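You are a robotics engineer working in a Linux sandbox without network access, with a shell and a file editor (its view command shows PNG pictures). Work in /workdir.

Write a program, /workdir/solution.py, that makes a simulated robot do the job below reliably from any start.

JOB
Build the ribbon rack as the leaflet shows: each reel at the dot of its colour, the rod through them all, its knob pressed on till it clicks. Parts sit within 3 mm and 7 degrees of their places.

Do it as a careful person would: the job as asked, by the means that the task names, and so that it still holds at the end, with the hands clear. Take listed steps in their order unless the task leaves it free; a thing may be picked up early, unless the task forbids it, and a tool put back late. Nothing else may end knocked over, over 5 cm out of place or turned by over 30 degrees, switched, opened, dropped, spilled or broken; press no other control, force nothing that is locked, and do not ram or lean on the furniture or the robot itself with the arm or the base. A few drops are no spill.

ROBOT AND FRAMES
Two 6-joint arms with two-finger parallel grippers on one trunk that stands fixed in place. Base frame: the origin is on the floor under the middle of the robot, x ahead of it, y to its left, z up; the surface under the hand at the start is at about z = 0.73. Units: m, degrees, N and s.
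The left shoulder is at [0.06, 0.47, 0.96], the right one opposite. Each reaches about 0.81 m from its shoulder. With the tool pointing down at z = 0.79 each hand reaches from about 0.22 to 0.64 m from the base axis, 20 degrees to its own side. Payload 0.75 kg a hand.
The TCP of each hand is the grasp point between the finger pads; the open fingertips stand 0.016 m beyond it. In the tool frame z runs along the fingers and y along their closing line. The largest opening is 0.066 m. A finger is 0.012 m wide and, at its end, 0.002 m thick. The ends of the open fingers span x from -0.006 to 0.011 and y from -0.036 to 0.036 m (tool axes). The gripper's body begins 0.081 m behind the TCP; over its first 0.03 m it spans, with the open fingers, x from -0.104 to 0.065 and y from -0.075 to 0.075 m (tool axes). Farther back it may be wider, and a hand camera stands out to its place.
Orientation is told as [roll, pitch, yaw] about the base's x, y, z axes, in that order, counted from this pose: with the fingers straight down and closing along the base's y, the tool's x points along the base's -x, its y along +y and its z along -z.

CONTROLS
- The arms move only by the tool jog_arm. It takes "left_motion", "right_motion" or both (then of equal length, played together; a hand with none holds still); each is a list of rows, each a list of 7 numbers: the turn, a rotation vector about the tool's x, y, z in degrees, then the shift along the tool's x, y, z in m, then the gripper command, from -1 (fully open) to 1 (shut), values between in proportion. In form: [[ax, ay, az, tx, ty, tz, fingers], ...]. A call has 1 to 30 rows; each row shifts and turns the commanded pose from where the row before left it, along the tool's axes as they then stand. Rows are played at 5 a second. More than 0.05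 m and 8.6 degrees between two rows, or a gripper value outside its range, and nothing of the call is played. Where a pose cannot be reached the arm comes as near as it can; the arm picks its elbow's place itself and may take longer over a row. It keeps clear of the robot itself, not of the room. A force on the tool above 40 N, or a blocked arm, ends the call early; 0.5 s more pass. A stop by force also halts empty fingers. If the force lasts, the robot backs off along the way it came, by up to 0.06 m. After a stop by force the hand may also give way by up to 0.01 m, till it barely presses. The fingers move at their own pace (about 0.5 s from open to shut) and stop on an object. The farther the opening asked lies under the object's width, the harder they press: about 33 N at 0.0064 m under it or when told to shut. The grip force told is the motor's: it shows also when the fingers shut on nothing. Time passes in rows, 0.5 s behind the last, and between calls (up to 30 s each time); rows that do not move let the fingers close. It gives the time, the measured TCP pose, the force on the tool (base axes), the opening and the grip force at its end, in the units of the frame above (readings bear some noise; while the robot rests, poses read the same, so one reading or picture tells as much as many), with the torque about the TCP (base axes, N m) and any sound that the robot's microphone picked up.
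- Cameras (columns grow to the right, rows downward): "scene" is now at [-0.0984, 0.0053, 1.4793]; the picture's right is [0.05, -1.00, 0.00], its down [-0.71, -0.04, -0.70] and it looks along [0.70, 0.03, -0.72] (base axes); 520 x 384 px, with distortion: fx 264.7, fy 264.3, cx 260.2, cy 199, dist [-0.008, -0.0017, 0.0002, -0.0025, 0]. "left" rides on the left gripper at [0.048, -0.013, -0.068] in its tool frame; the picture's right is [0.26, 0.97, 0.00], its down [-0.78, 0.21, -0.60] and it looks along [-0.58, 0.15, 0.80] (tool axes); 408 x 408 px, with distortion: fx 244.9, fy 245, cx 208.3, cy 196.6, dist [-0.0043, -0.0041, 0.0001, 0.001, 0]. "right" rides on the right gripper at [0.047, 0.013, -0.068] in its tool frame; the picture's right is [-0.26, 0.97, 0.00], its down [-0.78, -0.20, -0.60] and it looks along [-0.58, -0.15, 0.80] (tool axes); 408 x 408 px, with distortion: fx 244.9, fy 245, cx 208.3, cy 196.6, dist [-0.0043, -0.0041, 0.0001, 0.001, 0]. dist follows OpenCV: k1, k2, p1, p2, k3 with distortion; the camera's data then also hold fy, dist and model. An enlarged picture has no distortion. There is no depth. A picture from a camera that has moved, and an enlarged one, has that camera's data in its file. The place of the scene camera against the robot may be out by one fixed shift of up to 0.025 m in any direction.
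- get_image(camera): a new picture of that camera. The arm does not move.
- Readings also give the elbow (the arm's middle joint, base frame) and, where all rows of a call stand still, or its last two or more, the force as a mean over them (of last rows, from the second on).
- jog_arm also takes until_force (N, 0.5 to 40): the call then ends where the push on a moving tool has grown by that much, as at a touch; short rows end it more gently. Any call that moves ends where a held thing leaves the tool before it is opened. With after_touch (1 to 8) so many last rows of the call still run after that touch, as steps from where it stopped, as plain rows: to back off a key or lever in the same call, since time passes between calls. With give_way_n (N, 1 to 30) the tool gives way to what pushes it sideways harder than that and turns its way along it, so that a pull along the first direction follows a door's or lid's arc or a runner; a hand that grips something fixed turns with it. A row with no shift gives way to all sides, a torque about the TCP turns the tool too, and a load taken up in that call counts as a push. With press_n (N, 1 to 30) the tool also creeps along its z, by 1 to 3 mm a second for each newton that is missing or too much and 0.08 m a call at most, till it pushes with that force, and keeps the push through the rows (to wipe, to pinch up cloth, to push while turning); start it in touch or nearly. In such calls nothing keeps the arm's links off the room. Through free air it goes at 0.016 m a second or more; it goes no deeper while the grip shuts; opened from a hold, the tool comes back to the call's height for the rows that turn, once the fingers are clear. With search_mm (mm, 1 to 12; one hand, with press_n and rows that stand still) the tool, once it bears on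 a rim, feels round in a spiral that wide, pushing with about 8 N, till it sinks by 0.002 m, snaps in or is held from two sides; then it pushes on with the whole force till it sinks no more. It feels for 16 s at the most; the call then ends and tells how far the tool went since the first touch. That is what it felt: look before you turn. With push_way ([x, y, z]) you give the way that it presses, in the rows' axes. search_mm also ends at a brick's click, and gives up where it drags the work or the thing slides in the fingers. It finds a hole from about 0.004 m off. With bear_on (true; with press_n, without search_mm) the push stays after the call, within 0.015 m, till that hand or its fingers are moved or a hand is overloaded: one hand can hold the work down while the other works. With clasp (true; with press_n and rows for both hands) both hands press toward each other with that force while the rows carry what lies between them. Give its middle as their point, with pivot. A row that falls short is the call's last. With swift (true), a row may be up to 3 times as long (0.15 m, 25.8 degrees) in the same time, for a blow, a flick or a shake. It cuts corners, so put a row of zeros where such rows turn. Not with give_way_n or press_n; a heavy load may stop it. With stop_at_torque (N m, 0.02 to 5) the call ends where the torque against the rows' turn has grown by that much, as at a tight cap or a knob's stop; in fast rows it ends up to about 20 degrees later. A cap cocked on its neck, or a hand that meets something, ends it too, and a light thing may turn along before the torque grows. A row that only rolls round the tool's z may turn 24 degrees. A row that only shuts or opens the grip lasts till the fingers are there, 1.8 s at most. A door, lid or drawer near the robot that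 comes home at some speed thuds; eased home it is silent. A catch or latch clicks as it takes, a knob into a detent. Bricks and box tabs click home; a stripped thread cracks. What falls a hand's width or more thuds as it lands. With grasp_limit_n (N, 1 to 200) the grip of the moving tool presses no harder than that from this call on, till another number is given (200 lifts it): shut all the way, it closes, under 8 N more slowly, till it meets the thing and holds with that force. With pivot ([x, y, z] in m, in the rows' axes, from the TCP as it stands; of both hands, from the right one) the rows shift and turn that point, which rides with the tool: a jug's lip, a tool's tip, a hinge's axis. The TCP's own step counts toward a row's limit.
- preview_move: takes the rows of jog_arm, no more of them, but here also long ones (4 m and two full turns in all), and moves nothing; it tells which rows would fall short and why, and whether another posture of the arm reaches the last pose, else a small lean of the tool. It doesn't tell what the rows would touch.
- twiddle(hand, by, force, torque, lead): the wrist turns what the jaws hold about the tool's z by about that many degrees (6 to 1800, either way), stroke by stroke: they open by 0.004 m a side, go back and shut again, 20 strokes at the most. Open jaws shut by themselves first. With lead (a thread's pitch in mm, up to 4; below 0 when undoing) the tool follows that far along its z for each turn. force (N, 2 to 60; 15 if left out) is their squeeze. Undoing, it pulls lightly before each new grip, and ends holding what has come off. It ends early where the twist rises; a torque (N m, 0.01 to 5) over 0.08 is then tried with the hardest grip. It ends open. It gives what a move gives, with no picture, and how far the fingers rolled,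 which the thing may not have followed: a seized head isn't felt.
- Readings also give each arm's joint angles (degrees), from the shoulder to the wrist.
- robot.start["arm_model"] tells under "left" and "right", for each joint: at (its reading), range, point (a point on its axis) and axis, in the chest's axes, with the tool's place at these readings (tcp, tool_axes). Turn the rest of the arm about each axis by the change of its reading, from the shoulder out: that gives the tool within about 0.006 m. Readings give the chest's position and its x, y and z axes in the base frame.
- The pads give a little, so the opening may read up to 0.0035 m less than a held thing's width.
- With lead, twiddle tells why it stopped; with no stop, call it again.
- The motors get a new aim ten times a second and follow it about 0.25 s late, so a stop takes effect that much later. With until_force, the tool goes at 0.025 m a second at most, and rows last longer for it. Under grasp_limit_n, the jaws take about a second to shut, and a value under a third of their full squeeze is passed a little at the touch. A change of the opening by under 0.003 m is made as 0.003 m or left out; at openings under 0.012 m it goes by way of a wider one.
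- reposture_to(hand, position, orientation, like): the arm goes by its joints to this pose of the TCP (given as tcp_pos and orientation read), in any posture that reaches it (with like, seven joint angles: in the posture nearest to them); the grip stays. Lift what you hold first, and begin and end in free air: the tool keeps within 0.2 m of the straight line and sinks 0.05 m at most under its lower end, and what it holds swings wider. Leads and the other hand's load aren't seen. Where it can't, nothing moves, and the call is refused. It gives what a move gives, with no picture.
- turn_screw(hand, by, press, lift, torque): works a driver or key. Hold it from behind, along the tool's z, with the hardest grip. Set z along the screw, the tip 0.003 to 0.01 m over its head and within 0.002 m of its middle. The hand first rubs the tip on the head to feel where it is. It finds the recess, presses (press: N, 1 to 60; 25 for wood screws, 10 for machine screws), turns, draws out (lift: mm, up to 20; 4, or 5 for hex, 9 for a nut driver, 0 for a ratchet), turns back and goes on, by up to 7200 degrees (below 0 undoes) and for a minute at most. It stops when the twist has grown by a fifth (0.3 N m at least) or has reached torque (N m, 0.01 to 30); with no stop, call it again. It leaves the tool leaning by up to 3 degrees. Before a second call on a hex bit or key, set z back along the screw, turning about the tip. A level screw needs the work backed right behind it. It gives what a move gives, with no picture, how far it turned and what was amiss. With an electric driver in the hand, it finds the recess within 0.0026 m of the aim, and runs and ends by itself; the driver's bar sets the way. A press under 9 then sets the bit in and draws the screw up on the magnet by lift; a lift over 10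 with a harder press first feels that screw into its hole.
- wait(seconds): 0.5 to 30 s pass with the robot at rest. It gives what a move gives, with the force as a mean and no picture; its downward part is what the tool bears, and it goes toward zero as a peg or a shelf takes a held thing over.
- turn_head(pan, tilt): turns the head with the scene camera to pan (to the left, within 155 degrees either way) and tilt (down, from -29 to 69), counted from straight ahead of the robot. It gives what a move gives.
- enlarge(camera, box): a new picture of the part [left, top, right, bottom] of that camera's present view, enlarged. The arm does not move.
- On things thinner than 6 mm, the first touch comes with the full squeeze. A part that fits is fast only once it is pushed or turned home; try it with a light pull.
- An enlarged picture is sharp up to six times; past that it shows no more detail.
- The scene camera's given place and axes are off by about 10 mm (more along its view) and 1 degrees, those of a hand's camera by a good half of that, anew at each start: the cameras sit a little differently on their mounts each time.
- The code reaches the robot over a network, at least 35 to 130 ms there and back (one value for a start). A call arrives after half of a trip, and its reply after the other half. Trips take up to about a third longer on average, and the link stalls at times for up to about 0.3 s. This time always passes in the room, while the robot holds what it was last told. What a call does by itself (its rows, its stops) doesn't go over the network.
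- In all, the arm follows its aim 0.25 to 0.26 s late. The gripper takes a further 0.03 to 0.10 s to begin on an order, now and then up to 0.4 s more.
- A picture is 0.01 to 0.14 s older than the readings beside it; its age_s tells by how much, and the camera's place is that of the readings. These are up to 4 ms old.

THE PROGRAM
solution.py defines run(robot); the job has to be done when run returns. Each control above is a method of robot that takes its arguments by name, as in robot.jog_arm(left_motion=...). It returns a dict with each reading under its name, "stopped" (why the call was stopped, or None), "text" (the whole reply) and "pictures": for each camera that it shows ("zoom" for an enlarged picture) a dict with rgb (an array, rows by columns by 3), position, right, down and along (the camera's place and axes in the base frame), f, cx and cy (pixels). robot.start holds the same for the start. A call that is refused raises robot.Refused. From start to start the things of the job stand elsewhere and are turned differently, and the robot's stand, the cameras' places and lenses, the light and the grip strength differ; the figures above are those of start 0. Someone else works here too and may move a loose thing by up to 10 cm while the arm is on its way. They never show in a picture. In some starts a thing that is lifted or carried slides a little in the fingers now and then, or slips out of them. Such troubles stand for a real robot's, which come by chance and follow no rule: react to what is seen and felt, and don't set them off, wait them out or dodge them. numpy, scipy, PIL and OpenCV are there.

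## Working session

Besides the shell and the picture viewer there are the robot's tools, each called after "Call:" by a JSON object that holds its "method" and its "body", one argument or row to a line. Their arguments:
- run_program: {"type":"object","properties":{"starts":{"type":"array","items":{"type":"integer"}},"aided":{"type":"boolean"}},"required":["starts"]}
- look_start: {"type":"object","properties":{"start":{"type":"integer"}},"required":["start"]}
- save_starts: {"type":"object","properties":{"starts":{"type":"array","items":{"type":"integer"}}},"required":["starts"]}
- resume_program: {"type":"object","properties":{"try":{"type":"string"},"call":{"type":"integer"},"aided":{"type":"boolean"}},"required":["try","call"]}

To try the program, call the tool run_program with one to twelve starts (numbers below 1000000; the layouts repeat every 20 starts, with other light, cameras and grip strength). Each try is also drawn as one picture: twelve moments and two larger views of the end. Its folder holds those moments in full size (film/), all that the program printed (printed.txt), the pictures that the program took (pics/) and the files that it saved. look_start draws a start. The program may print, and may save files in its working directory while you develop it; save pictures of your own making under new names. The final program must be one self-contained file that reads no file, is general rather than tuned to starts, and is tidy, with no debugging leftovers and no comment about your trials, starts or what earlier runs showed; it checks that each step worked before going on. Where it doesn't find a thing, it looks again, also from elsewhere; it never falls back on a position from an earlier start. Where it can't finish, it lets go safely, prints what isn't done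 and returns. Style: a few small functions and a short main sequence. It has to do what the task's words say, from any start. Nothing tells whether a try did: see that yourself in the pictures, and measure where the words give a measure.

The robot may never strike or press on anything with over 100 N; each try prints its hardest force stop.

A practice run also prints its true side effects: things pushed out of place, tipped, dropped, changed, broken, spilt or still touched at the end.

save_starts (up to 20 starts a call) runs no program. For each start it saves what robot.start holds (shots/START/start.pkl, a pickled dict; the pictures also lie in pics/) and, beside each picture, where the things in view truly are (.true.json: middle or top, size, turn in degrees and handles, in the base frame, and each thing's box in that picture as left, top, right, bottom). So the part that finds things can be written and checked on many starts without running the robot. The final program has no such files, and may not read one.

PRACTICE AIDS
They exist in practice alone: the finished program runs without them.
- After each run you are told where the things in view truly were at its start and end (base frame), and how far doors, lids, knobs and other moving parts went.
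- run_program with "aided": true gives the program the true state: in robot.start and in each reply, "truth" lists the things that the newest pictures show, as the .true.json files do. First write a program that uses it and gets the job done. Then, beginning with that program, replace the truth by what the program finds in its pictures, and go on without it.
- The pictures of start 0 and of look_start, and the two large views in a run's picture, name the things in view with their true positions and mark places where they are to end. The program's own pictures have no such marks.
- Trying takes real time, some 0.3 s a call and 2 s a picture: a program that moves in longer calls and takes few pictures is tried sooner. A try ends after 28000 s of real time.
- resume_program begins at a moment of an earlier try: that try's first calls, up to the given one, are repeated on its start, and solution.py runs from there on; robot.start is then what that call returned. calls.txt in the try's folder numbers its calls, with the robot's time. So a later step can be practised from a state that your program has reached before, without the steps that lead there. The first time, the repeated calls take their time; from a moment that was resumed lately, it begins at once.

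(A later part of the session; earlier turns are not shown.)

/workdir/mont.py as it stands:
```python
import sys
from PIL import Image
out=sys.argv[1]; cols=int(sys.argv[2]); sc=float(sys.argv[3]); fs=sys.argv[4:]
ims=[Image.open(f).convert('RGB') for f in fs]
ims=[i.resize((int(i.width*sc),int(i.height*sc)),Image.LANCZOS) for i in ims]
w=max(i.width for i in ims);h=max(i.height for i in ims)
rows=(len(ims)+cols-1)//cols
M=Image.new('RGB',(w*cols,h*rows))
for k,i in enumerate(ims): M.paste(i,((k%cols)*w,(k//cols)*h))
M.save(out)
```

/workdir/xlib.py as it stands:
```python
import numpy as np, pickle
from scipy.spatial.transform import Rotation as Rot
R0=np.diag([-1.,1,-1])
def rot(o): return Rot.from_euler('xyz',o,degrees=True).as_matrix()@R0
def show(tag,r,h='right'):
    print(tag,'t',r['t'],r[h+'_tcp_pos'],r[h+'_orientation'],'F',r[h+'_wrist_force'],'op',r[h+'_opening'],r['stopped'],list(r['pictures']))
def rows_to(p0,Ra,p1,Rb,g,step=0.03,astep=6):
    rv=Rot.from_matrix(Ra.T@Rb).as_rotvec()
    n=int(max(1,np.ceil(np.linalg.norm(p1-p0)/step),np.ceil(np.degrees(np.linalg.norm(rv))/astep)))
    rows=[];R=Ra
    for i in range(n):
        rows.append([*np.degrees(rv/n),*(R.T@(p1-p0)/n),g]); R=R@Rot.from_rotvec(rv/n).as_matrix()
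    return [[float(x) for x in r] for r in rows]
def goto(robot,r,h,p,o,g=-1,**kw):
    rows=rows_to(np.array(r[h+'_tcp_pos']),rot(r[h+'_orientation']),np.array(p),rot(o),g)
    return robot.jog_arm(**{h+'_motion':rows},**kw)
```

```bash
cd /workdir; cat runs/005_start2/printed.txt | cut -c1-130; ls runs/005_start2/pics
```

```text
l t 2.7 [0.2513, 0.4481, 1.0515] [-0.6, -0.1, 0.0] F [0.8, 0.2, 0.6] op 0.0659 None []
r t 4.8 [0.4354, -0.0296, 0.9313] [-0.3, 0.3, 0.0] F [-2.4, -2.5, 0.4] op 0.0659 None []
zero t 5.5 [0.4355, -0.0296, 0.9312] [-0.3, 0.3, 0.0] F [-2.1, -2.0, -0.5] op 0.0659 None []
zero t 6.3 [0.4356, -0.0296, 0.9312] [-0.3, 0.3, 0.0] F [-2.1, -2.2, 0.1] op 0.0659 None []
zero t 7.0 [0.4356, -0.0295, 0.9313] [-0.3, 0.3, 0.0] F [-2.6, -2.1, -0.5] op 0.0659 None []
t: 7.0
left_tcp_pos: [0.2504, 0.4485, 1.0509]
left_orientation: [-0.8, 0.0, 0.0]
left_wrist_force: [1.9, -0.7, 0.6]
left_mean force: [1.22, -0.59, 0.6]
left_ft_torque: [-0.01, 0.0, 0.03]
left_opening: 0.0659
left_finger_force: 0.1
left_joint angles: [5.7, -32.1, 0.0, 121.1, 0.8, 90.9, 5.6]
left_elbow: [-0.0479, 0.4812, 1.246]
right_tcp_pos: [0.4356, -0.0295, 0.9313]
right_orientation: [-0.3, 0.3, 0.0]
right_wrist_force: [-2.6, -2.1, -0.5]
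right_mean force: [-1.85, -2.32, 0.12]
right_ft_torque: [0.01, -0.04, -0.02]
right_opening: 0.0659
right_finger_force: 0.0
right_joint angles: [49.5, 59.2, 0.0, 17.6, 0.1, 103.6, 49.5]
right_elbow: [0.2471, -0.251, 1.0632]
right joints allow a turn about the tool's z of: [120.0, -220.0]
chest position: [0.0001, 0.0001, 0.9602]
chest axes: [[1.0, 0.0, 0.0], [0.0, 1.0, 0.0], [0.0, 0.0, 1.0]]
head pan, tilt: [6.1, 55.7]
ax3 0.001 t 7.8 [0.4347, -0.0308, 0.9175] [-1.1, 1.0, 0.0] F [3.1, 3.8, 0.0] op 0.0659 None []
ax3 0.001 t 8.5 [0.4342, -0.0311, 0.9183] [-1.1, 1.0, 0.0] F [3.4, 4.1, -0.1] op 0.0659 None []
ax3 0.001 t 9.3 [0.4336, -0.0318, 0.9186] [-1.0, 0.9, 0.0] F [3.9, 4.0, 0.8] op 0.0659 None []
ax3 0.001 t 10.0 [0.4328, -0.0327, 0.9188] [-1.1, 0.9, 0.0] F [3.3, 3.9, 0.6] op 0.0659 None []
ax3 0.001 t 10.8 [0.4316, -0.0326, 0.919] [-1.1, 0.9, 0.1] F [3.6, 5.1, 0.5] op 0.0659 None []
ax3 0.001 t 11.5 [0.4308, -0.0326, 0.9191] [-1.0, 0.9, 0.2] F [4.2, 4.5, 1.3] op 0.0659 None []
ax3 -0.001 t 12.3 [0.4303, -0.0331, 0.9209] [-1.1, 1.0, 0.2] F [-0.9, -1.0, -1.4] op 0.0659 None []
ax3 -0.001 t 13.0 [0.4303, -0.033, 0.9214] [-1.1, 1.0, 0.2] F [0.1, 0.0, -0.2] op 0.0659 None []
ax3 -0.001 t 13.8 [0.4306, -0.0325, 0.9219] [-1.0, 0.9, 0.2] F [-1.4, -2.0, -0.8] op 0.0659 None []
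ax3 -0.001 t 14.5 [0.4316, -0.031, 0.9313] [-0.3, 0.3, 0.2] F [-3.4, -2.6, -0.7] op 0.0659 None []
ax3 -0.001 t 15.3 [0.432, -0.0306, 0.9315] [-0.3, 0.3, 0.2] F [-2.5, -4.0, -0.5] op 0.0659 None []
ax3 -0.001 t 16.0 [0.4325, -0.0305, 0.9316] [-0.3, 0.3, 0.2] F [-4.0, -3.0, -0.7] op 0.0659 None []
ax3 0.01 t 16.8 [0.4264, -0.0335, 0.9194] [-1.0, 0.9, 0.2] F [4.4, 4.9, 0.9] op 0.0659 None []
ax3 -0.01 t 17.6 [0.4323, -0.0302, 0.9312] [-0.3, 0.3, 0.1] F [-3.3, -3.4, 0.2] op 0.0659 None []
ax4 0.001 t 18.6 [0.4328, -0.0296, 0.932] [-0.3, 0.3, 0.1] F [-1.0, -1.7, 0.1] op 0.0659 None []
ax4 0.001 t 19.3 [0.4334, -0.0294, 0.9308] [-0.3, 0.3, 0.1] F [-3.0, -3.5, -0.3] op 0.0659 None []
ax4 0.001 t 20.1 [0.4338, -0.0287, 0.9316] [-0.3, 0.3, 0.1] F [-2.3, -2.8, -0.8] op 0.0659 None []
ax4 0.001 t 20.8 [0.4343, -0.028, 0.9317] [-0.2, 0.3, 0.1] F [-2.4, -2.0, 0.5] op 0.0659 None []
ax4 0.001 t 21.5 [0.4344, -0.0279, 0.9317] [-0.2, 0.3, 0.1] F [-2.2, -1.9, 1.1] op 0.0659 None []
ax4 0.001 t 22.3 [0.4344, -0.0278, 0.9318] [-0.2, 0.3, 0.1] F [-0.6, -2.0, -0.8] op 0.0659 None []
ax4 -0.001 t 23.0 [0.4344, -0.0278, 0.9319] [-0.2, 0.3, 0.1] F [-2.0, -1.2, -0.6] op 0.0659 None []
ax4 -0.001 t 23.8 [0.4341, -0.028, 0.9319] [-0.3, 0.3, 0.1] F [-1.7, -1.5, -0.3] op 0.0659 None []
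ax4 -0.001 t 24.5 [0.4342, -0.0281, 0.9327] [-0.3, 0.3, 0.1] F [-0.9, -1.6, 0.1] op 0.0659 None []
ax4 -0.001 t 25.3 [0.4337, -0.0288, 0.9185] [-1.1, 1.0, 0.1] F [3.5, 2.7, -0.3] op 0.0659 None []
ax4 -0.001 t 26.0 [0.4336, -0.029, 0.9183] [-1.1, 1.0, 0.1] F [2.5, 3.2, 0.7] op 0.0659 None []
ax4 -0.001 t 26.8 [0.4329, -0.0296, 0.9189] [-1.1, 1.0, 0.1] F [3.5, 4.0, -0.3] op 0.0659 None []
ax4 0.01 t 27.6 [0.4342, -0.0281, 0.9321] [-0.2, 0.3, 0.1] F [-1.0, -1.4, -0.2] op 0.0659 None []
ax4 -0.01 t 28.4 [0.431, -0.0346, 0.9186] [-1.1, 1.0, 0.1] F [4.0, 3.8, 0.2] op 0.0659 None []
ax5 0.001 t 29.1 [0.4312, -0.035, 0.9186] [-1.0, 0.9, 0.1] F [0.9, 1.4, -0.3] op 0.0659 None []
ax5 0.001 t 29.9 [0.4311, -0.0357, 0.9188] [-1.1, 1.0, 0.1] F [-0.3, -0.5, -1.2] op 0.0659 None []
ax5 0.001 t 30.6 [0.4311, -0.0355, 0.916] [-1.1, 1.0, 0.1] F [4.9, 4.7, 0.4] op 0.0659 None []
ax5 0.001 t 31.4 [0.4312, -0.0355, 0.9159] [-1.0, 0.9, 0.1] F [2.9, 4.6, -0.1] op 0.0659 None []
ax5 0.001 t 32.1 [0.4308, -0.036, 0.9144] [-1.1, 1.0, 0.1] F [-1.1, 0.2, -0.2] op 0.0659 None []
ax5 0.001 t 32.8 [0.4313, -0.0355, 0.9146] [-1.0, 0.9, 0.1] F [2.1, 2.6, 0.4] op 0.0659 None []
ax5 -0.001 t 33.6 [0.4309, -0.0361, 0.9151] [-1.1, 1.0, 0.1] F [-1.6, -1.0, -1.9] op 0.0659 None []
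ax5 -0.001 t 34.5 [0.4311, -0.0359, 0.9153] [-1.0, 1.0, 0.1] F [2.7, 1.7, -0.5] op 0.0659 None []
ax5 -0.001 t 35.3 [0.4305, -0.0367, 0.9158] [-1.2, 1.1, 0.1] F [-1.1, -0.6, -1.6] op 0.0659 None []
ax5 -0.001 t 36.0 [0.4305, -0.0367, 0.916] [-1.2, 1.1, 0.1] F [2.0, 2.9, -0.1] op 0.0659 None []
ax5 -0.001 t 36.8 [0.4303, -0.0372, 0.9164] [-1.4, 1.2, 0.1] F [0.5, 0.2, -1.4] op 0.0659 None []
ax5 -0.001 t 37.5 [0.4305, -0.0368, 0.9192] [-1.2, 1.1, 0.1] F [-0.9, -0.7, -0.6] op 0.0659 None []
ax5 0.01 t 38.3 [0.4313, -0.036, 0.9091] [-1.0, 0.9, 0.1] F [3.8, 4.3, -0.1] op 0.0659 None []
ax5 -0.01 t 39.0 [0.4303, -0.0372, 0.9193] [-1.2, 1.1, 0.1] F [-0.4, -1.3, -1.6] op 0.0659 None []
ax0 1 t 40.0 [0.4325, -0.0375, 0.9318] [-1.0, 0.2, 0.1] F [-2.1, -1.4, -0.5] op 0.0659 None []
ax0 1 t 40.8 [0.4342, -0.0385, 0.932] [-2.0, 0.3, -0.1] F [-2.4, -3.0, 0.0] op 0.0659 None []
ax0 1 t 41.6 [0.4339, -0.0383, 0.9313] [-2.9, 0.4, 0.0] F [-2.6, -2.8, -1.0] op 0.0659 None []
ax0 -1 t 42.3 [0.4342, -0.0365, 0.9278] [-2.6, 0.5, 0.0] F [1.9, 1.6, 0.0] op 0.0659 None []
ax0 -1 t 43.1 [0.4322, -0.0355, 0.9182] [-2.1, 0.9, 0.2] F [3.2, 3.7, -0.1] op 0.0659 None []
ax0 -1 t 43.8 [0.4318, -0.0347, 0.9181] [-1.4, 0.7, 0.2] F [3.8, 4.7, -0.7] op 0.0659 None []
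ax1 1 t 44.5 [0.4305, -0.0363, 0.9215] [-1.2, 1.8, 0.1] F [-1.6, -1.2, -1.7] op 0.0659 None []
ax1 1 t 45.4 [0.4314, -0.0348, 0.9314] [-0.3, 2.2, 0.0] F [-1.6, -1.9, -0.7] op 0.0659 None []
ax1 1 t 46.1 [0.4313, -0.035, 0.9313] [-0.5, 3.2, 0.0] F [-2.9, -1.5, 0.6] op 0.0659 None []
ax1 -1 t 46.9 [0.4331, -0.0359, 0.9182] [-1.2, 3.1, -0.2] F [3.7, 4.3, 0.1] op 0.0659 None []
ax1 -1 t 47.6 [0.4346, -0.0374, 0.9182] [-1.0, 2.1, -0.3] F [4.4, 3.6, 0.7] op 0.0659 None []
ax1 -1 t 48.4 [0.4347, -0.0379, 0.9184] [-1.1, 1.3, -0.2] F [4.3, 4.0, 0.4] op 0.0659 None []
ax2 1 t 49.2 [0.4341, -0.0383, 0.9229] [-1.0, 1.0, -0.7] F [-1.1, -1.9, -1.2] op 0.0659 None []
ax2 1 t 50.0 [0.435, -0.0376, 0.9222] [-0.8, 0.7, -1.8] F [-0.1, 0.6, -0.4] op 0.0659 None []
ax2 1 t 50.7 [0.4344, -0.0383, 0.9222] [-1.0, 0.8, -2.7] F [-1.4, -2.2, -0.9] op 0.0659 None []
ax2 -1 t 51.5 [0.4341, -0.0382, 0.9258] [-1.0, 0.8, -2.7] F [-1.7, -3.5, -0.7] op 0.0659 None []
ax2 -1 t 52.2 [0.4342, -0.0381, 0.926] [-1.0, 0.8, -1.6] F [-0.9, -1.0, -0.3] op 0.0659 None []
ax2 -1 t 53.0 [0.4342, -0.038, 0.9261] [-0.9, 0.8, -0.3] F [-0.5, -0.7, 0.2] op 0.0659 None []
wait t 55.5 [0.4343, -0.038, 0.9263] [-0.9, 0.8, -0.2] F [-0.4, 0.0, -0.3] op 0.0659 None []
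g -0.5 t 56.5 [0.4349, -0.0373, 0.924] [-0.7, 0.7, -0.2] F [2.3, 3.6, -0.1] op 0.05 None []
g 0 t 57.5 [0.4345, -0.0372, 0.9211] [-0.8, 0.7, -0.2] F [2.7, 3.0, 0.4] op 0.0329 None []
g 0.5 t 58.5 [0.434, -0.0381, 0.9219] [-1.0, 0.9, -0.2] F [-1.9, -1.6, 0.3] op 0.017 None []
g 0.7 t 59.5 [0.4336, -0.0386, 0.924] [-0.9, 0.8, -0.2] F [-2.2, -1.9, -0.3] op 0.01 None []
g 0.8 t 60.8 [0.4342, -0.0378, 0.9283] [-0.7, 0.6, -0.2] F [-3.6, -3.3, -2.1] op 0.0057 None []
g 1 t 61.8 [0.4343, -0.0373, 0.9231] [-0.6, 0.6, -0.2] F [3.6, 3.3, 0.8] op 0.0 None []
g -1 t 63.7 [0.4343, -0.0384, 0.9232] [-0.9, 0.6, -0.2] F [-1.2, -1.5, 0.7] op 0.0659 None []
000_left.json
000_left.png
000_right.json
000_right.png
000_scene.json
000_scene.png
078_right.json
078_right.png
080_right.json
080_right.png
082_right.json
082_right.png
084_right.json
084_right.png
087_right.json
087_right.png
089_right.json
089_right.png
091_right.json
091_right.png
```

```bash
cd /workdir; cat >> xlib.py <<'EOF'
def tiles(robot,h,name,n=2,r=None):
    out=[]
    s=408//n
    for j in range(n):
        for i in range(n):
            out.append(robot.enlarge(camera=h,box=[i*s,j*s,(i+1)*s,(j+1)*s])['pictures']['zoom'])
    pickle.dump((out,{k:v for k,v in (r or {}).items() if k!='pictures'}),open(name+'.pkl','wb'))
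EOF
cat xlib.py > solution.py; cat >> solution.py <<'EOF'
import time
def run(robot):
    r=goto(robot,robot.start,'left',[0.25,0.40,1.0],[0,0,0]); show('l',r,'left')
    def view(h,name,p,o):
        nonlocal r
        q=list(r[h+'_tcp_pos'])
        if q[2]<0.87: r=goto(robot,r,h,[q[0],q[1],0.88],r[h+'_orientation'])
        r=goto(robot,r,h,[p[0],p[1],max(p[2],0.88)],o)
        r=goto(robot,r,h,p,o); show(name,r,h); print(r[h+'_joint angles'])
        t=time.time()
        tiles(robot,h,name,2,r); print('time',time.time()-t)
    view('right','base1',[0.44,-0.03,0.86],[0,-10,0])
    view('right','base2',[0.40,-0.03,0.83],[0,-35,0])
    view('right','base3',[0.44,-0.12,0.83],[0,-30,80])
    view('right','rodhead',[0.31,-0.10,0.82],[0,0,0])
    view('right','div1',[0.47,-0.30,0.85],[0,0,0])
    view('right','div2',[0.475,-0.44,0.82],[0,-40,90])
    view('right','end1',[0.31,-0.29,0.85],[0,0,0])
    view('right','end2',[0.31,-0.40,0.82],[0,-40,90])
    r=goto(robot,r,'right',[0.3,-0.35,0.95],[0,0,0])
    view('left','rodtip',[0.31,0.10,0.82],[0,0,0])
    view('left','knob1',[0.265,0.21,0.81],[0,0,0])
    view('left','knob2',[0.255,0.25,0.80],[0,-30,-80])
    view('left','reel1',[0.345,0.31,0.85],[0,0,0])
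    view('left','reel2',[0.342,0.45,0.82],[0,-40,-90])
    view('left','base4',[0.46,0.17,0.82],[0,-40,-95])
    r=goto(robot,r,'left',[0.35,0.2,0.95],[0,0,0])
    robot.turn_head(pan=0,tilt=47)
    robot.get_image(camera='scene')
    robot.enlarge(camera='scene',box=[120,60,260,200])
EOF
```

```text
(no output)
```

Call:
{"method": "run_program", "body": {
  "starts": [4]
}}

```text
start 4: the program ran to its end; ended at 93 s after 102 calls; force stops 0; side effects: none; picture: runs/006_start4/film.png
truly, at the start (base frame, m): ribbon rack base middle [0.443, 0.025, 0.759], turned -99.0 degrees; rack end middle [0.31, -0.247, 0.766], turned -90.0 degrees; rack end middle [0.31, -0.337, 0.766], turned -90.0 degrees; rack divider middle [0.475, -0.198, 0.766], turned -90.0 degrees; rack divider middle [0.475, -0.246, 0.766], turned -90.0 degrees; rack divider middle [0.475, -0.294, 0.766], turned -90.0 degrees; rack divider middle [0.475, -0.342, 0.766], turned -90.0 degrees; rack divider middle [0.474, -0.39, 0.766], turned -90.0 degrees; ribbon reel middle [0.342, 0.308, 0.767], turned 0.0 degrees; ribbon reel middle [0.467, 0.233, 0.767], turned 0.0 degrees; ribbon reel middle [0.343, 0.383, 0.767], turned 0.0 degrees; ribbon reel middle [0.467, 0.383, 0.767], turned 0.0 degrees; ribbon reel middle [0.342, 0.233, 0.767], turned 0.0 degrees; ribbon reel middle [0.467, 0.308, 0.767], turned 0.0 degrees; reel rod middle [0.33, 0.002, 0.755], turned 180.0 degrees; guide rail middle [0.283, 0.003, 0.75], turned -90.0 degrees
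truly, at the end (base frame, m): ribbon rack base middle [0.443, 0.025, 0.759], turned -99.0 degrees; rack end middle [0.31, -0.247, 0.766], turned -90.0 degrees; rack end middle [0.31, -0.337, 0.766], turned -90.0 degrees; rack divider middle [0.475, -0.198, 0.766], turned -90.0 degrees; rack divider middle [0.475, -0.246, 0.766], turned -90.0 degrees; rack divider middle [0.475, -0.294, 0.766], turned -90.0 degrees; rack divider middle [0.475, -0.342, 0.766], turned -90.0 degrees; rack divider middle [0.474, -0.39, 0.766], turned -90.0 degrees; ribbon reel middle [0.342, 0.308, 0.767], turned 0.0 degrees; ribbon reel middle [0.467, 0.233, 0.767], turned 0.0 degrees; ribbon reel middle [0.343, 0.383, 0.767], turned 0.0 degrees; ribbon reel middle [0.467, 0.383, 0.767], turned 0.0 degrees; ribbon reel middle [0.342, 0.233, 0.767], turned 0.0 degrees; ribbon reel middle [0.467, 0.308, 0.767], turned 0.0 degrees; reel rod middle [0.33, 0.002, 0.755], turned 180.0 degrees; guide rail middle [0.283, 0.003, 0.75], turned -90.0 degrees
l t 2.4 [0.2495, 0.3978, 1.001] [-0.4, -0.1, 0.0] F [0.6, -1.2, 0.7] op 0.0659 None []
base1 t 5.1 [0.4433, -0.0266, 0.8658] [0.7, -10.5, 0.1] F [0.2, 0.6, 0.9] op 0.0659 None []
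[51.8, 49.0, 0.0, 50.6, -8.1, 73.5, 53.4]
time 1.359487771987915
base2 t 9.3 [0.4041, -0.0288, 0.8447] [1.6, -36.3, -1.5] F [0.8, -0.1, 1.0] op 0.0659 None []
[62.8, 38.8, 0.0, 81.4, -43.1, 49.6, 89.6]
time 1.4259216785430908
base3 t 15.6 [0.4449, -0.1144, 0.8361] [-0.4, -30.7, 80.5] F [0.6, 1.4, 0.8] op 0.0659 None []
[34.8, 31.0, 0.0, 95.5, 37.1, 36.6, -72.5]
time 1.2497782707214355
rodhead t 22.1 [0.3126, -0.0968, 0.8245] [0.6, -0.3, -0.5] F [0.4, -0.4, 1.0] op 0.0659 None []
[55.9, 29.5, 0.0, 94.5, 0.2, 55.4, 56.2]
time 1.216095209121704
div1 t 27.3 [0.4736, -0.2948, 0.854] [0.8, -0.7, 0.6] F [0.4, -0.8, 1.3] op 0.0659 None []
[22.7, 26.1, 0.0, 93.7, 0.5, 59.2, 21.9]
time 1.2688708305358887
div2 t 34.1 [0.4805, -0.4416, 0.8253] [-1.3, -40.0, 91.1] F [0.5, -0.2, 0.5] op 0.0659 None []
[-13.4, 32.2, 0.0, 100.6, 43.6, 65.3, -129.5]
time 1.2093372344970703
end1 t 40.8 [0.3151, -0.2867, 0.8547] [0.4, -0.9, -0.5] F [1.0, 0.0, 1.2] op 0.0659 None []
[35.8, 5.2, 0.0, 126.3, -0.3, 47.6, 36.5]
time 1.1137909889221191
end2 t 47.7 [0.3147, -0.4007, 0.8245] [-1.0, -40.2, 90.9] F [-0.1, 0.2, 0.9] op 0.0659 None []
[-13.2, 11.7, 0.0, 140.3, 52.5, 52.5, -145.9]
time 1.2844765186309814
rodtip t 56.3 [0.3158, 0.0964, 0.8258] [-0.4, -0.5, 0.5] F [0.1, 0.2, 0.9] op 0.0659 None []
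[55.7, 29.7, 0.0, 93.7, -0.2, 56.0, 56.3]
time 1.1303303241729736
knob1 t 60.7 [0.2641, 0.2074, 0.8184] [-1.0, -0.6, -0.4] F [0.1, -0.3, 1.1] op 0.0659 None []
[52.0, 13.0, 0.0, 124.4, 0.3, 41.5, 51.3]
time 1.1365985870361328
knob2 t 67.6 [0.255, 0.2484, 0.806] [0.8, -31.0, -80.5] F [-0.5, -0.3, 1.6] op 0.0659 None []
[34.5, 6.2, 0.0, 150.0, 88.2, 21.2, -129.6]
time 1.2519426345825195
reel1 t 74.1 [0.349, 0.3075, 0.8548] [-0.2, -0.6, 0.1] F [0.3, 0.6, 1.1] op 0.0659 None []
[29.4, 8.0, 0.0, 122.3, -0.1, 49.1, 29.6]
time 1.210343599319458
reel2 t 81.0 [0.3463, 0.4513, 0.824] [1.1, -39.9, -90.9] F [0.7, 0.7, 0.5] op 0.0659 None []
[-21.1, 16.8, 0.0, 130.7, 45.1, 58.2, -144.9]
time 1.2405524253845215
base4 t 86.7 [0.4651, 0.1688, 0.8234] [0.4, -39.9, -94.9] F [0.1, 0.2, 1.0] op 0.0659 None []
[22.7, 35.1, 0.0, 95.3, 53.3, 49.3, -108.2]
time 1.159303903579712
```

```bash
cd /workdir; cat > stitch.py <<'EOF'
import sys,pickle,numpy as np,cv2,glob,os
def stitch(f):
    t,r=pickle.load(open(f,'rb'))
    F=t[0]['f']; cx=t[0]['cx']; cy=t[0]['cy']
    n=int(len(t)**.5); H,W=t[0]['rgb'].shape[:2]
    out=np.zeros((H*n,W*n,3),np.uint8)
    for p in t:
        s=F/p['f']; M=np.array([[s,0,cx-s*p['cx']],[0,s,cy-s*p['cy']]])
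        w=cv2.warpAffine(p['rgb'],M,(W*n,H*n),flags=cv2.INTER_CUBIC,borderMode=cv2.BORDER_REPLICATE); m=cv2.warpAffine(np.ones((H,W),np.uint8),M,(W*n,H*n),flags=cv2.INTER_NEAREST)>0
        m2=cv2.dilate(m.astype(np.uint8),np.ones((5,5)))>0
        m=m|(m2&(out.sum(2)==0))
        out[m]=w[m]
    q=dict(t[0]); q['rgb']=out
    return q,r
if __name__=='__main__':
    for f in glob.glob(sys.argv[1]+'/*.pkl'):
        q,r=stitch(f); cv2.imwrite('pics/x_'+os.path.basename(f)[:-4]+'.png',q['rgb'][...,::-1])
    print([(p['f'],p['cx'],p['cy'],p['rgb'].shape) for p in pickle.load(open(f,'rb'))[0]])
EOF
python3 stitch.py runs/006_start4; python3 mont.py pics/m1.png 2 1 pics/x_base[1-4].png
```

```text
[(480.8, 416.3, 392.7, (408, 408, 3)), (484.4, 8.8, 393.3, (408, 408, 3)), (480.0, 416.3, -14.1, (408, 408, 3)), (483.4, 9.0, -14.7, (408, 408, 3))]
```

View /workdir/pics/m1.png

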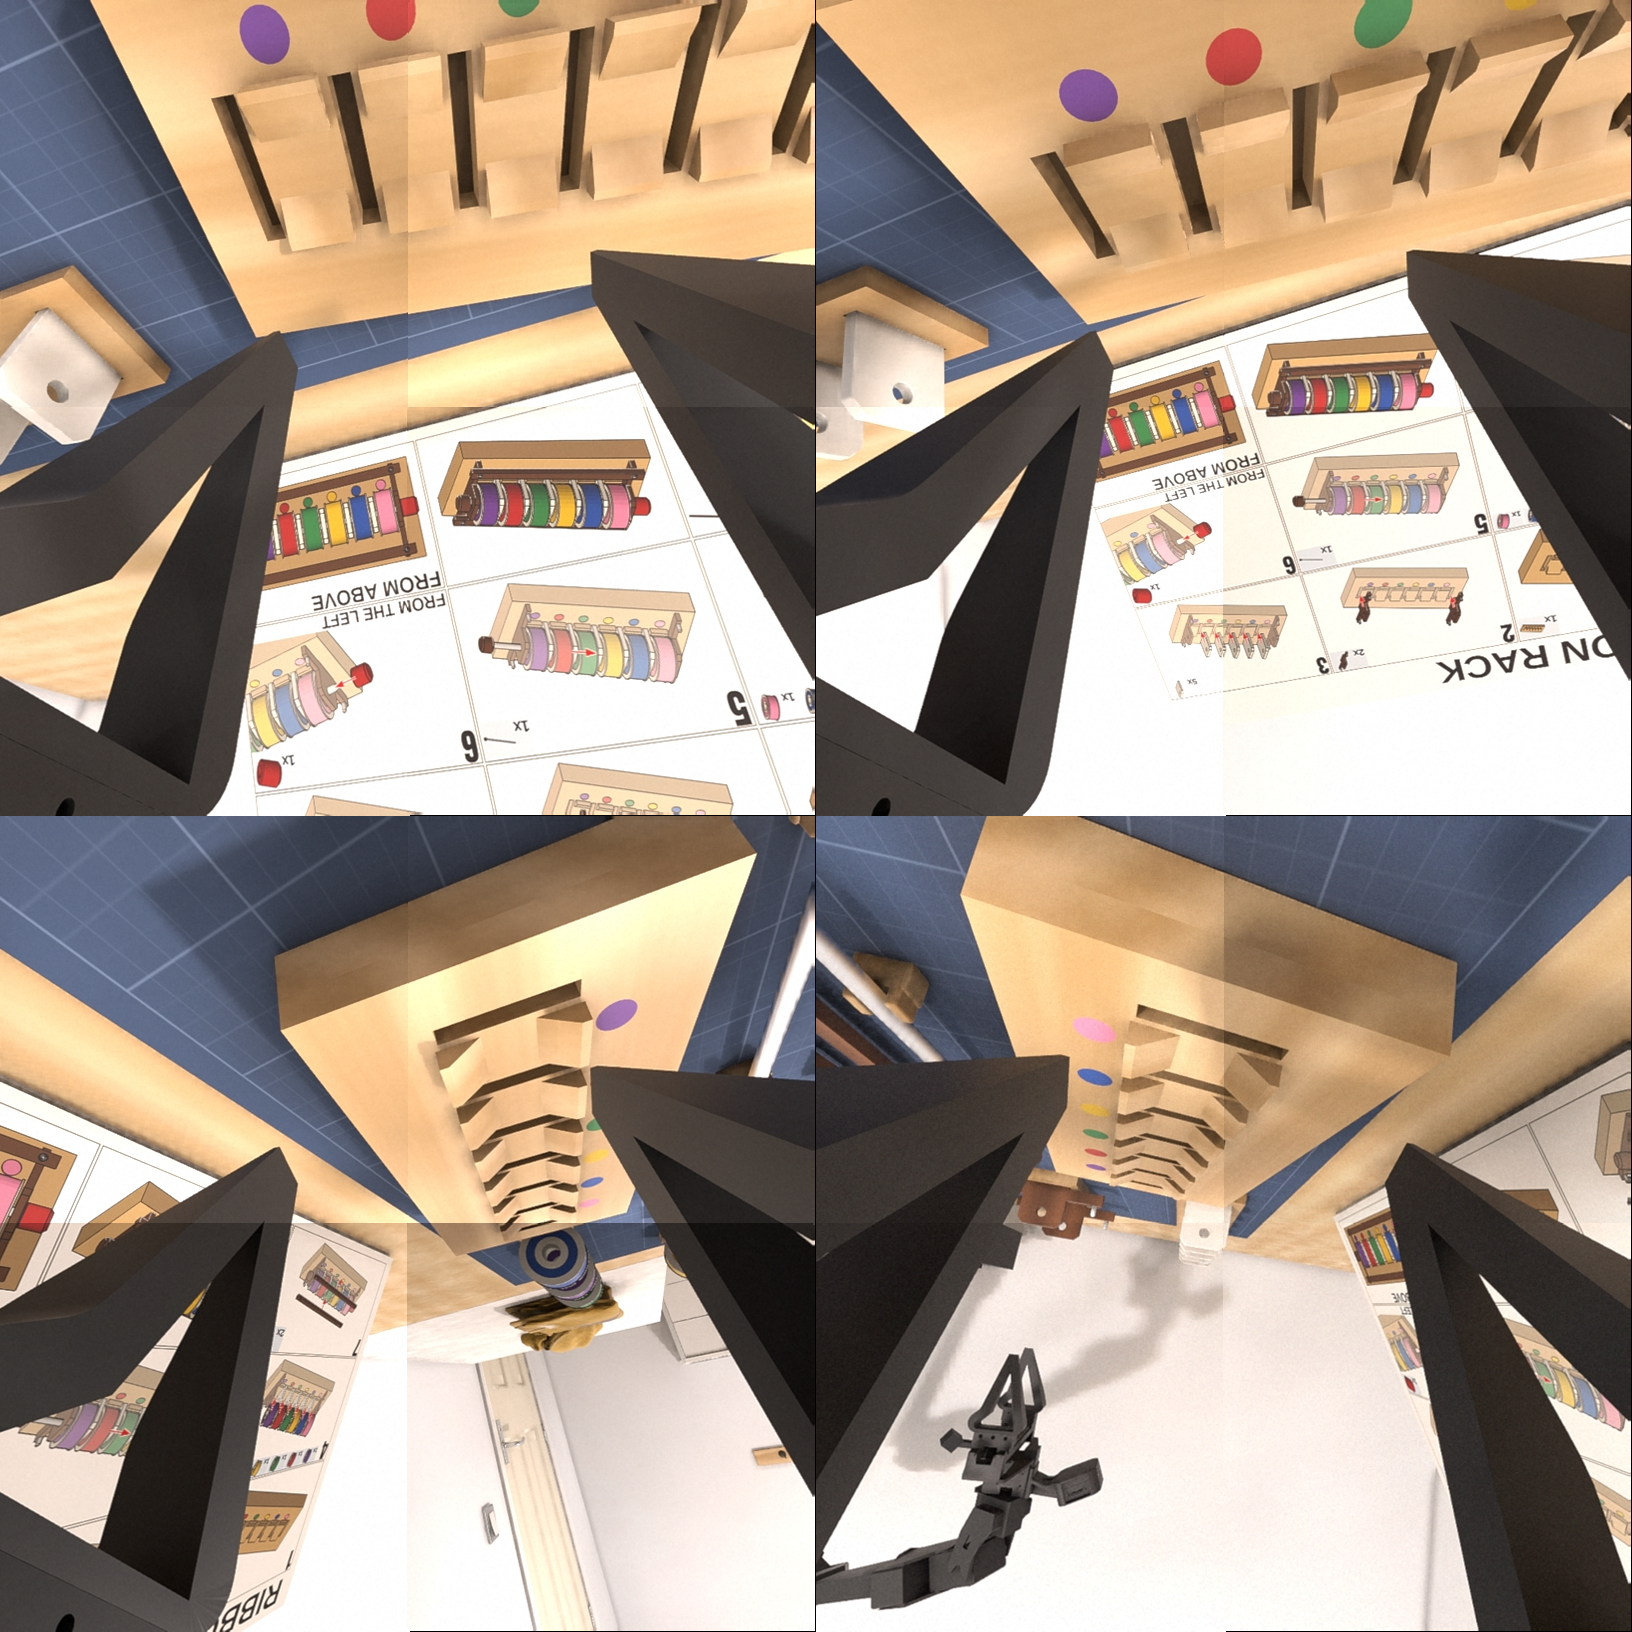

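```bash
cd /workdir; python3 mont.py pics/m1.png 2 0.9 pics/x_div1.png pics/x_div2.png pics/x_end1.png pics/x_end2.png; python3 mont.py pics/m2.png 3 0.75 pics/x_rodhead.png pics/x_rodtip.png pics/x_knob1.png pics/x_knob2.png pics/x_reel1.png pics/x_reel2.png
```

```text
(no output)
```

View /workdir/pics/m1.png

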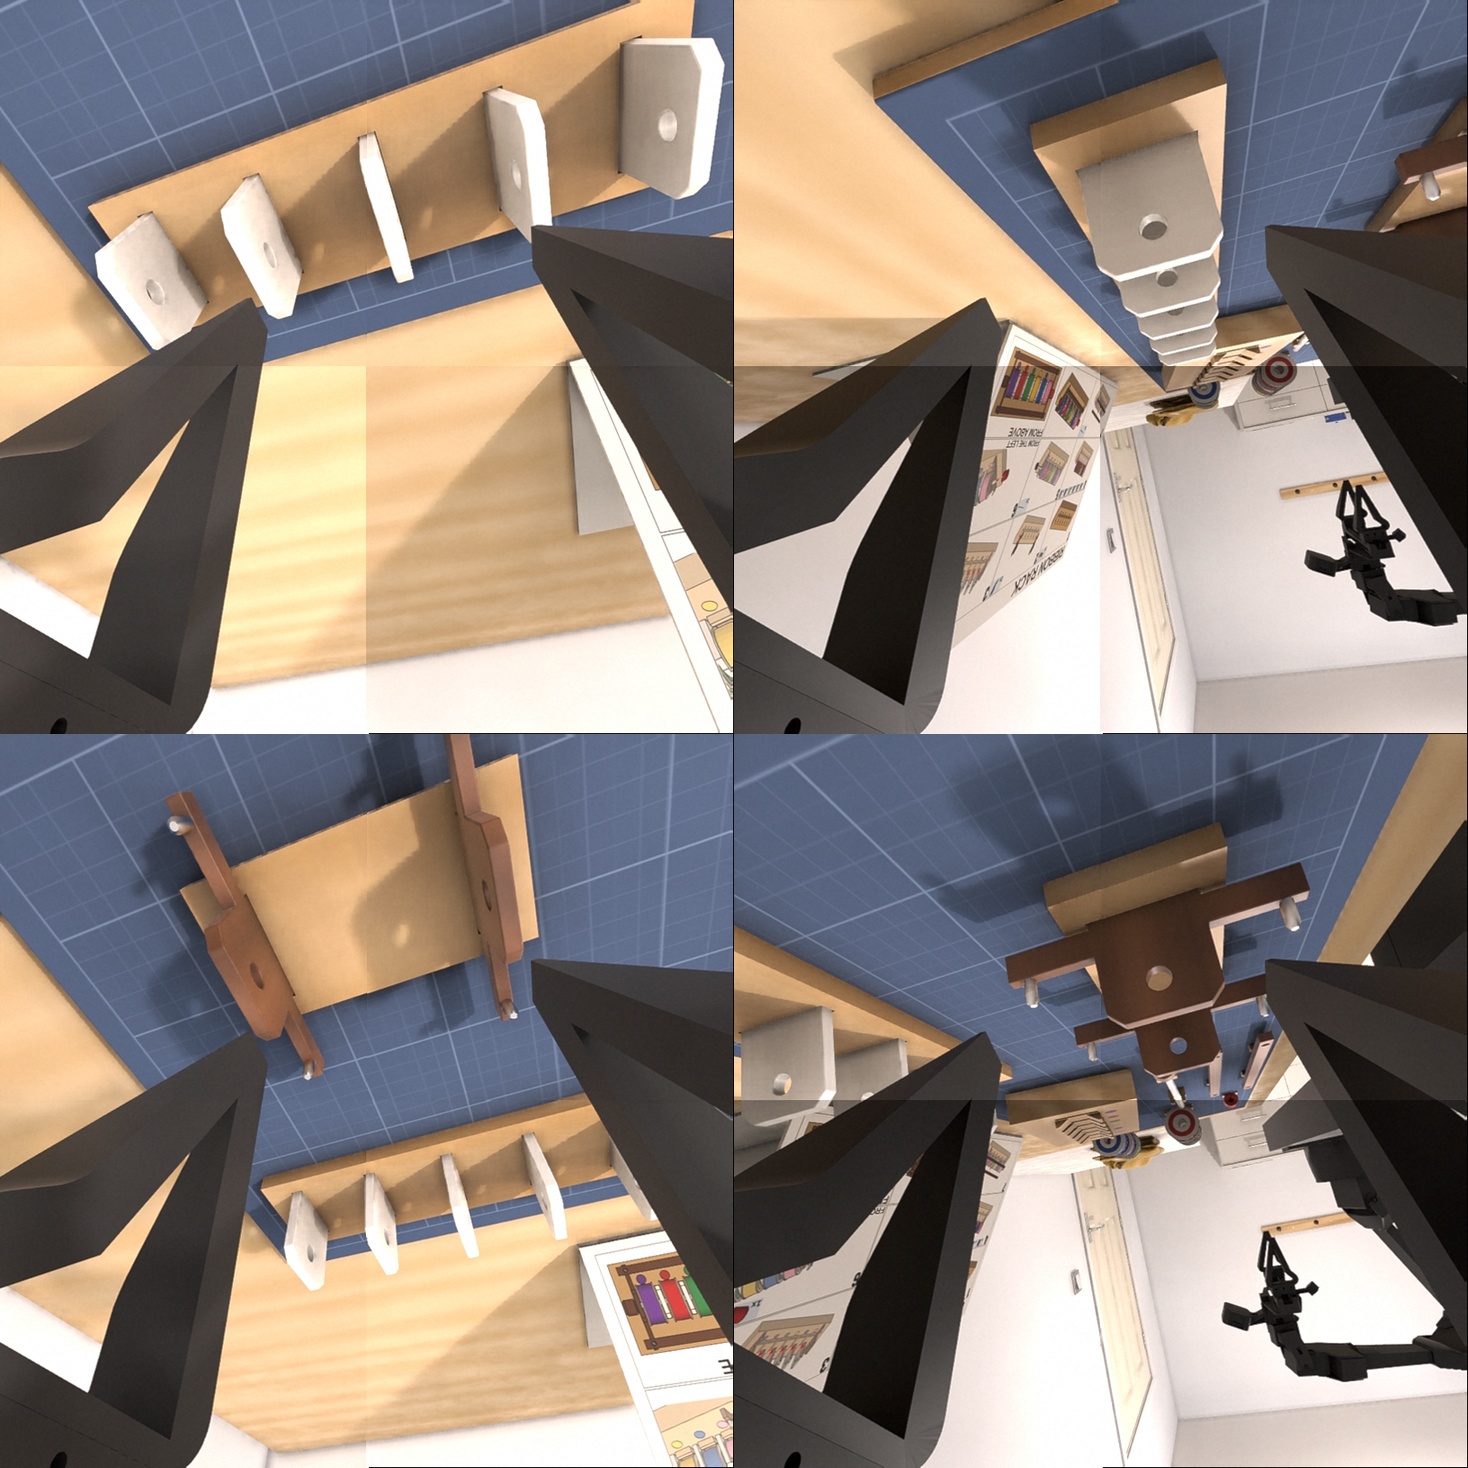

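View /workdir/pics/m2.png

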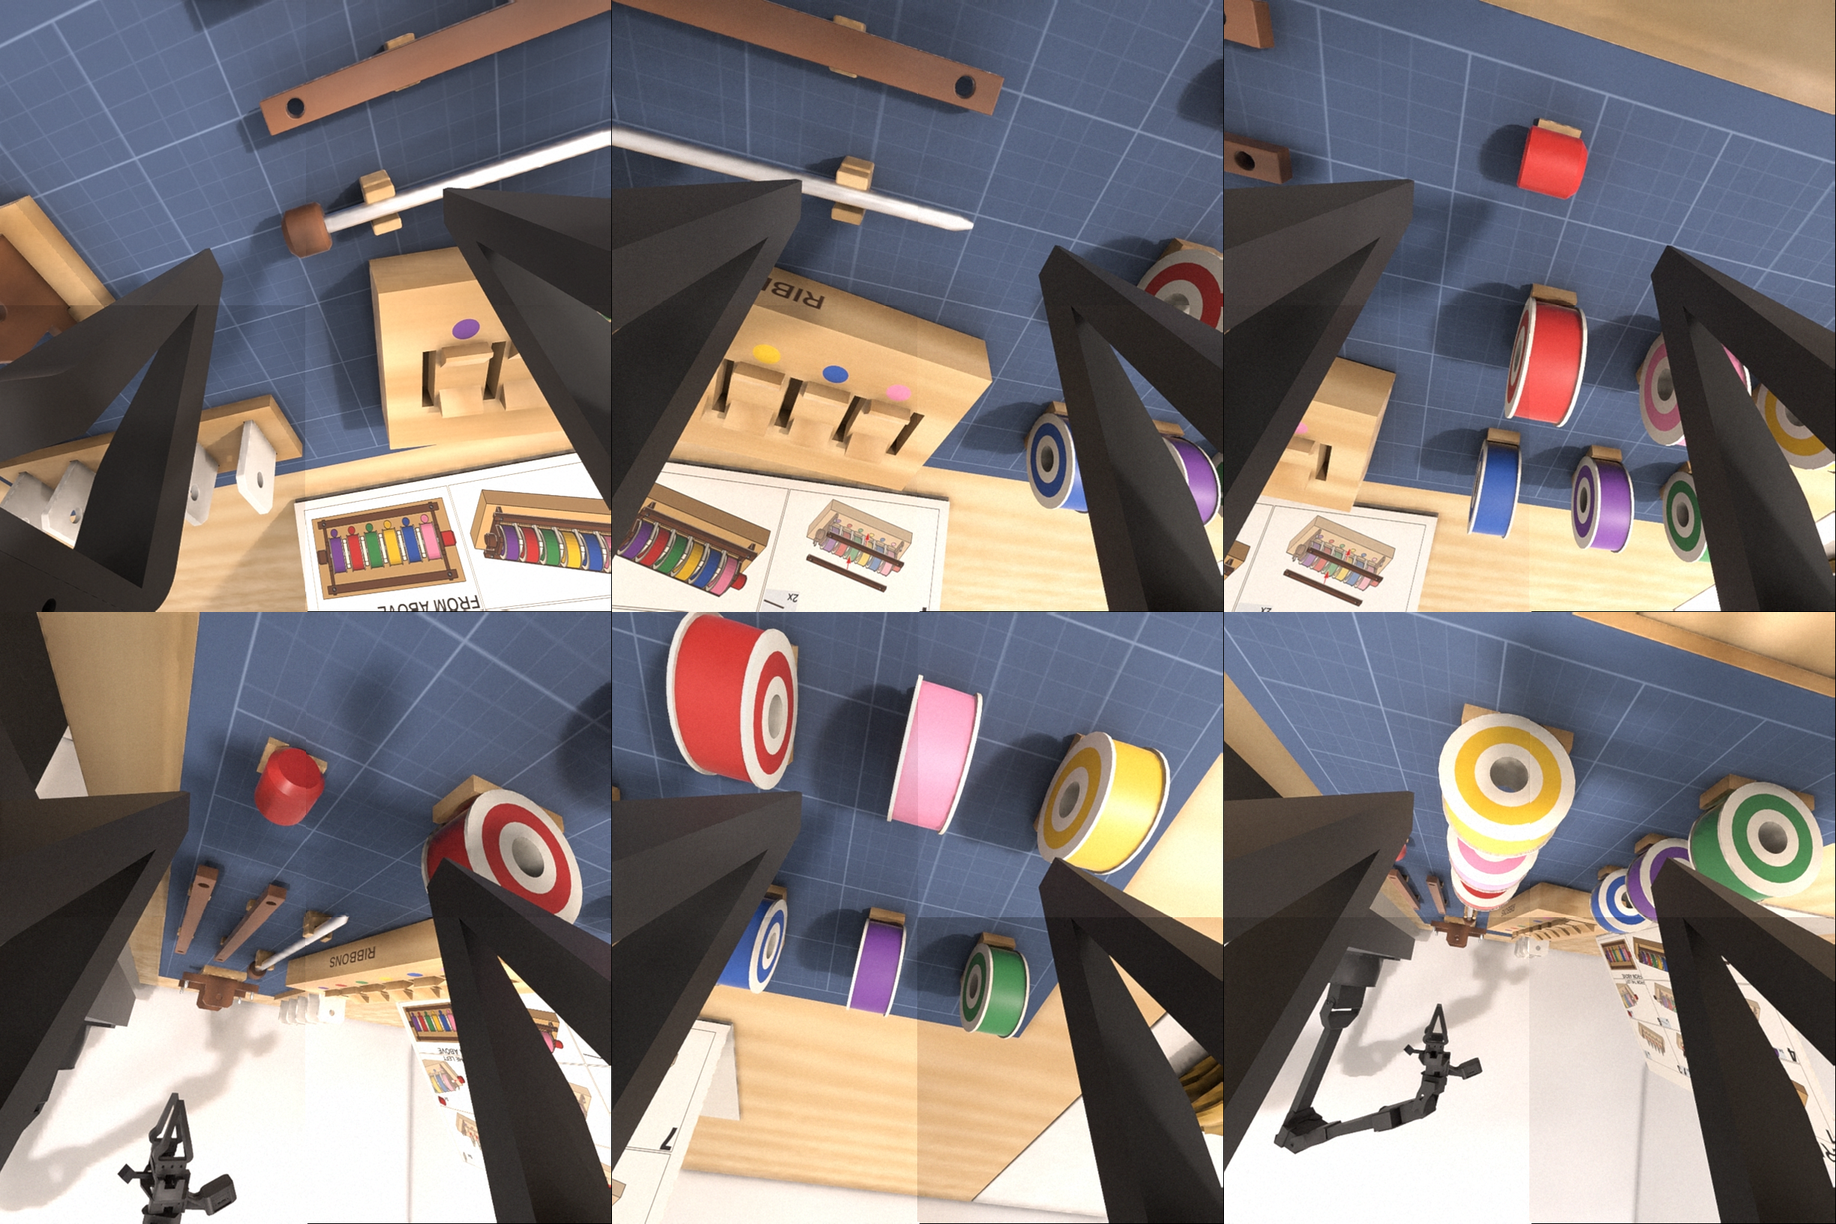

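```bash
cd /workdir
cat xlib.py > solution.py; cat >> solution.py <<'EOF'
def run(robot):
    r=goto(robot,robot.start,'left',[0.35,0.30,1.0],[0,-80,-45]); show('l',r,'left')
    r=goto(robot,r,'right',[0.35,-0.30,1.0],[0,-80,45]); show('r',r)
    for h in ('left','right'):
        for g in [-1,-0.5,0,0.5,1]:
            r=robot.jog_arm(**{h+'_motion':[[0,0,0,0,0,0,g]]*3}); show('g',r,h)
            tiles(robot,h,'f_%s_%d'%(h,int(g*2+2)),2,r)
    r=goto(robot,r,'left',[0.35,0.22,1.0],[0,-60,-90],g=-1); show('l',r,'left')
    r=goto(robot,r,'right',[0.35,-0.02,1.1],[0,0,0],g=0); show('r',r)
    tiles(robot,'left','o1',2,r)
    r=goto(robot,r,'right',[0.35,-0.02,1.1],[0,0,90],g=0); show('r',r)
    tiles(robot,'left','o2',2,r)
EOF
```

```text
(no output)
```

Call:
{"method": "run_program", "body": {
  "starts": [4]
}}

```text
start 4: the program ran to its end; ended at 35 s after 63 calls; force stops 0; side effects: none; picture: runs/007_start4/film.png
truly, at the start (base frame, m): ribbon rack base middle [0.443, 0.025, 0.759], turned -99.0 degrees; rack end middle [0.31, -0.247, 0.766], turned -90.0 degrees; rack end middle [0.31, -0.337, 0.766], turned -90.0 degrees; rack divider middle [0.475, -0.198, 0.766], turned -90.0 degrees; rack divider middle [0.475, -0.246, 0.766], turned -90.0 degrees; rack divider middle [0.475, -0.294, 0.766], turned -90.0 degrees; rack divider middle [0.475, -0.342, 0.766], turned -90.0 degrees; rack divider middle [0.474, -0.39, 0.766], turned -90.0 degrees; ribbon reel middle [0.342, 0.308, 0.767], turned 0.0 degrees; ribbon reel middle [0.467, 0.233, 0.767], turned 0.0 degrees; ribbon reel middle [0.343, 0.383, 0.767], turned 0.0 degrees; ribbon reel middle [0.467, 0.383, 0.767], turned 0.0 degrees; ribbon reel middle [0.342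, 0.233, 0.767], turned 0.0 degrees; ribbon reel middle [0.467, 0.308, 0.767], turned 0.0 degrees; reel rod middle [0.33, 0.002, 0.755], turned 180.0 degrees; guide rail middle [0.283, 0.003, 0.75], turned -90.0 degrees
truly, at the end (base frame, m): ribbon rack base middle [0.443, 0.025, 0.759], turned -99.0 degrees; rack end middle [0.31, -0.247, 0.766], turned -90.0 degrees; rack end middle [0.31, -0.337, 0.766], turned -90.0 degrees; rack divider middle [0.475, -0.198, 0.766], turned -90.0 degrees; rack divider middle [0.475, -0.246, 0.766], turned -90.0 degrees; rack divider middle [0.475, -0.294, 0.766], turned -90.0 degrees; rack divider middle [0.475, -0.342, 0.766], turned -90.0 degrees; rack divider middle [0.474, -0.39, 0.766], turned -90.0 degrees; ribbon reel middle [0.342, 0.308, 0.767], turned 0.0 degrees; ribbon reel middle [0.467, 0.233, 0.767], turned 0.0 degrees; ribbon reel middle [0.343, 0.383, 0.767], turned 0.0 degrees; ribbon reel middle [0.467, 0.383, 0.767], turned 0.0 degrees; ribbon reel middle [0.342, 0.233, 0.767], turned 0.0 degrees; ribbon reel middle [0.467, 0.308, 0.767], turned 0.0 degrees; reel rod middle [0.33, 0.002, 0.755], turned 180.0 degrees; guide rail middle [0.283, 0.003, 0.75], turned -90.0 degrees
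l t 3.5 [0.3373, 0.2656, 1.0215] [-12.6, -59.3, -23.8] F [0.6, -1.6, 0.4] op 0.0659 None []
r t 6.9 [0.3454, -0.2441, 0.998] [12.3, -57.0, 22.9] F [0.5, 1.1, 0.6] op 0.0659 None []
g t 8.2 [0.3373, 0.2659, 1.0215] [-13.0, -59.5, -23.4] F [0.7, -1.6, -0.2] op 0.0659 None []
g t 10.3 [0.3372, 0.2662, 1.0213] [-12.8, -59.5, -23.6] F [0.6, -1.6, -0.2] op 0.0499 None []
g t 12.3 [0.3374, 0.2668, 1.021] [-12.3, -59.5, -24.0] F [1.2, 0.6, -0.5] op 0.0331 None []
g t 14.4 [0.3376, 0.2673, 1.0208] [-11.9, -59.5, -24.3] F [1.9, -0.7, -0.1] op 0.016 None []
g t 16.6 [0.3374, 0.2672, 1.0206] [-12.4, -59.4, -23.7] F [0.8, -0.8, -1.3] op 0.0 None []
g t 18.5 [0.3448, -0.2448, 0.9974] [12.3, -56.9, 22.9] F [1.4, 0.5, 0.4] op 0.0659 None []
g t 20.5 [0.3447, -0.2443, 0.9979] [12.2, -57.1, 23.3] F [-0.1, 1.0, 0.4] op 0.0499 None []
g t 22.5 [0.3447, -0.2445, 0.9978] [12.3, -57.1, 23.1] F [1.9, 0.6, -0.1] op 0.0331 None []
g t 24.3 [0.3447, -0.2447, 0.9977] [12.5, -57.0, 22.8] F [0.5, 0.2, -0.2] op 0.016 None []
g t 26.4 [0.3448, -0.2452, 0.9974] [12.7, -56.9, 22.4] F [0.6, -0.4, 0.1] op 0.0 None []
l t 29.7 [0.3489, 0.2207, 1.0023] [-0.9, -60.2, -88.8] F [-2.2, 0.7, -0.6] op 0.0659 None []
r t 32.7 [0.3532, -0.0408, 1.0928] [1.6, -4.7, 2.2] F [-1.6, -1.6, -1.8] op 0.0331 None []
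r t 34.5 [0.3522, -0.0367, 1.0861] [0.8, -3.9, 13.4] F [1.2, 2.0, 0.4] op 0.0331 None []
```

```bash
cd /workdir; python3 stitch.py runs/007_start4; python3 mont.py pics/m1.png 2 1 pics/x_f_right_0.png pics/x_f_right_3.png pics/x_o1.png pics/x_o2.png
```

```text
[(480.8, 416.3, 392.7, (408, 408, 3)), (484.4, 8.8, 393.3, (408, 408, 3)), (480.0, 416.3, -14.1, (408, 408, 3)), (483.4, 9.0, -14.7, (408, 408, 3))]
```

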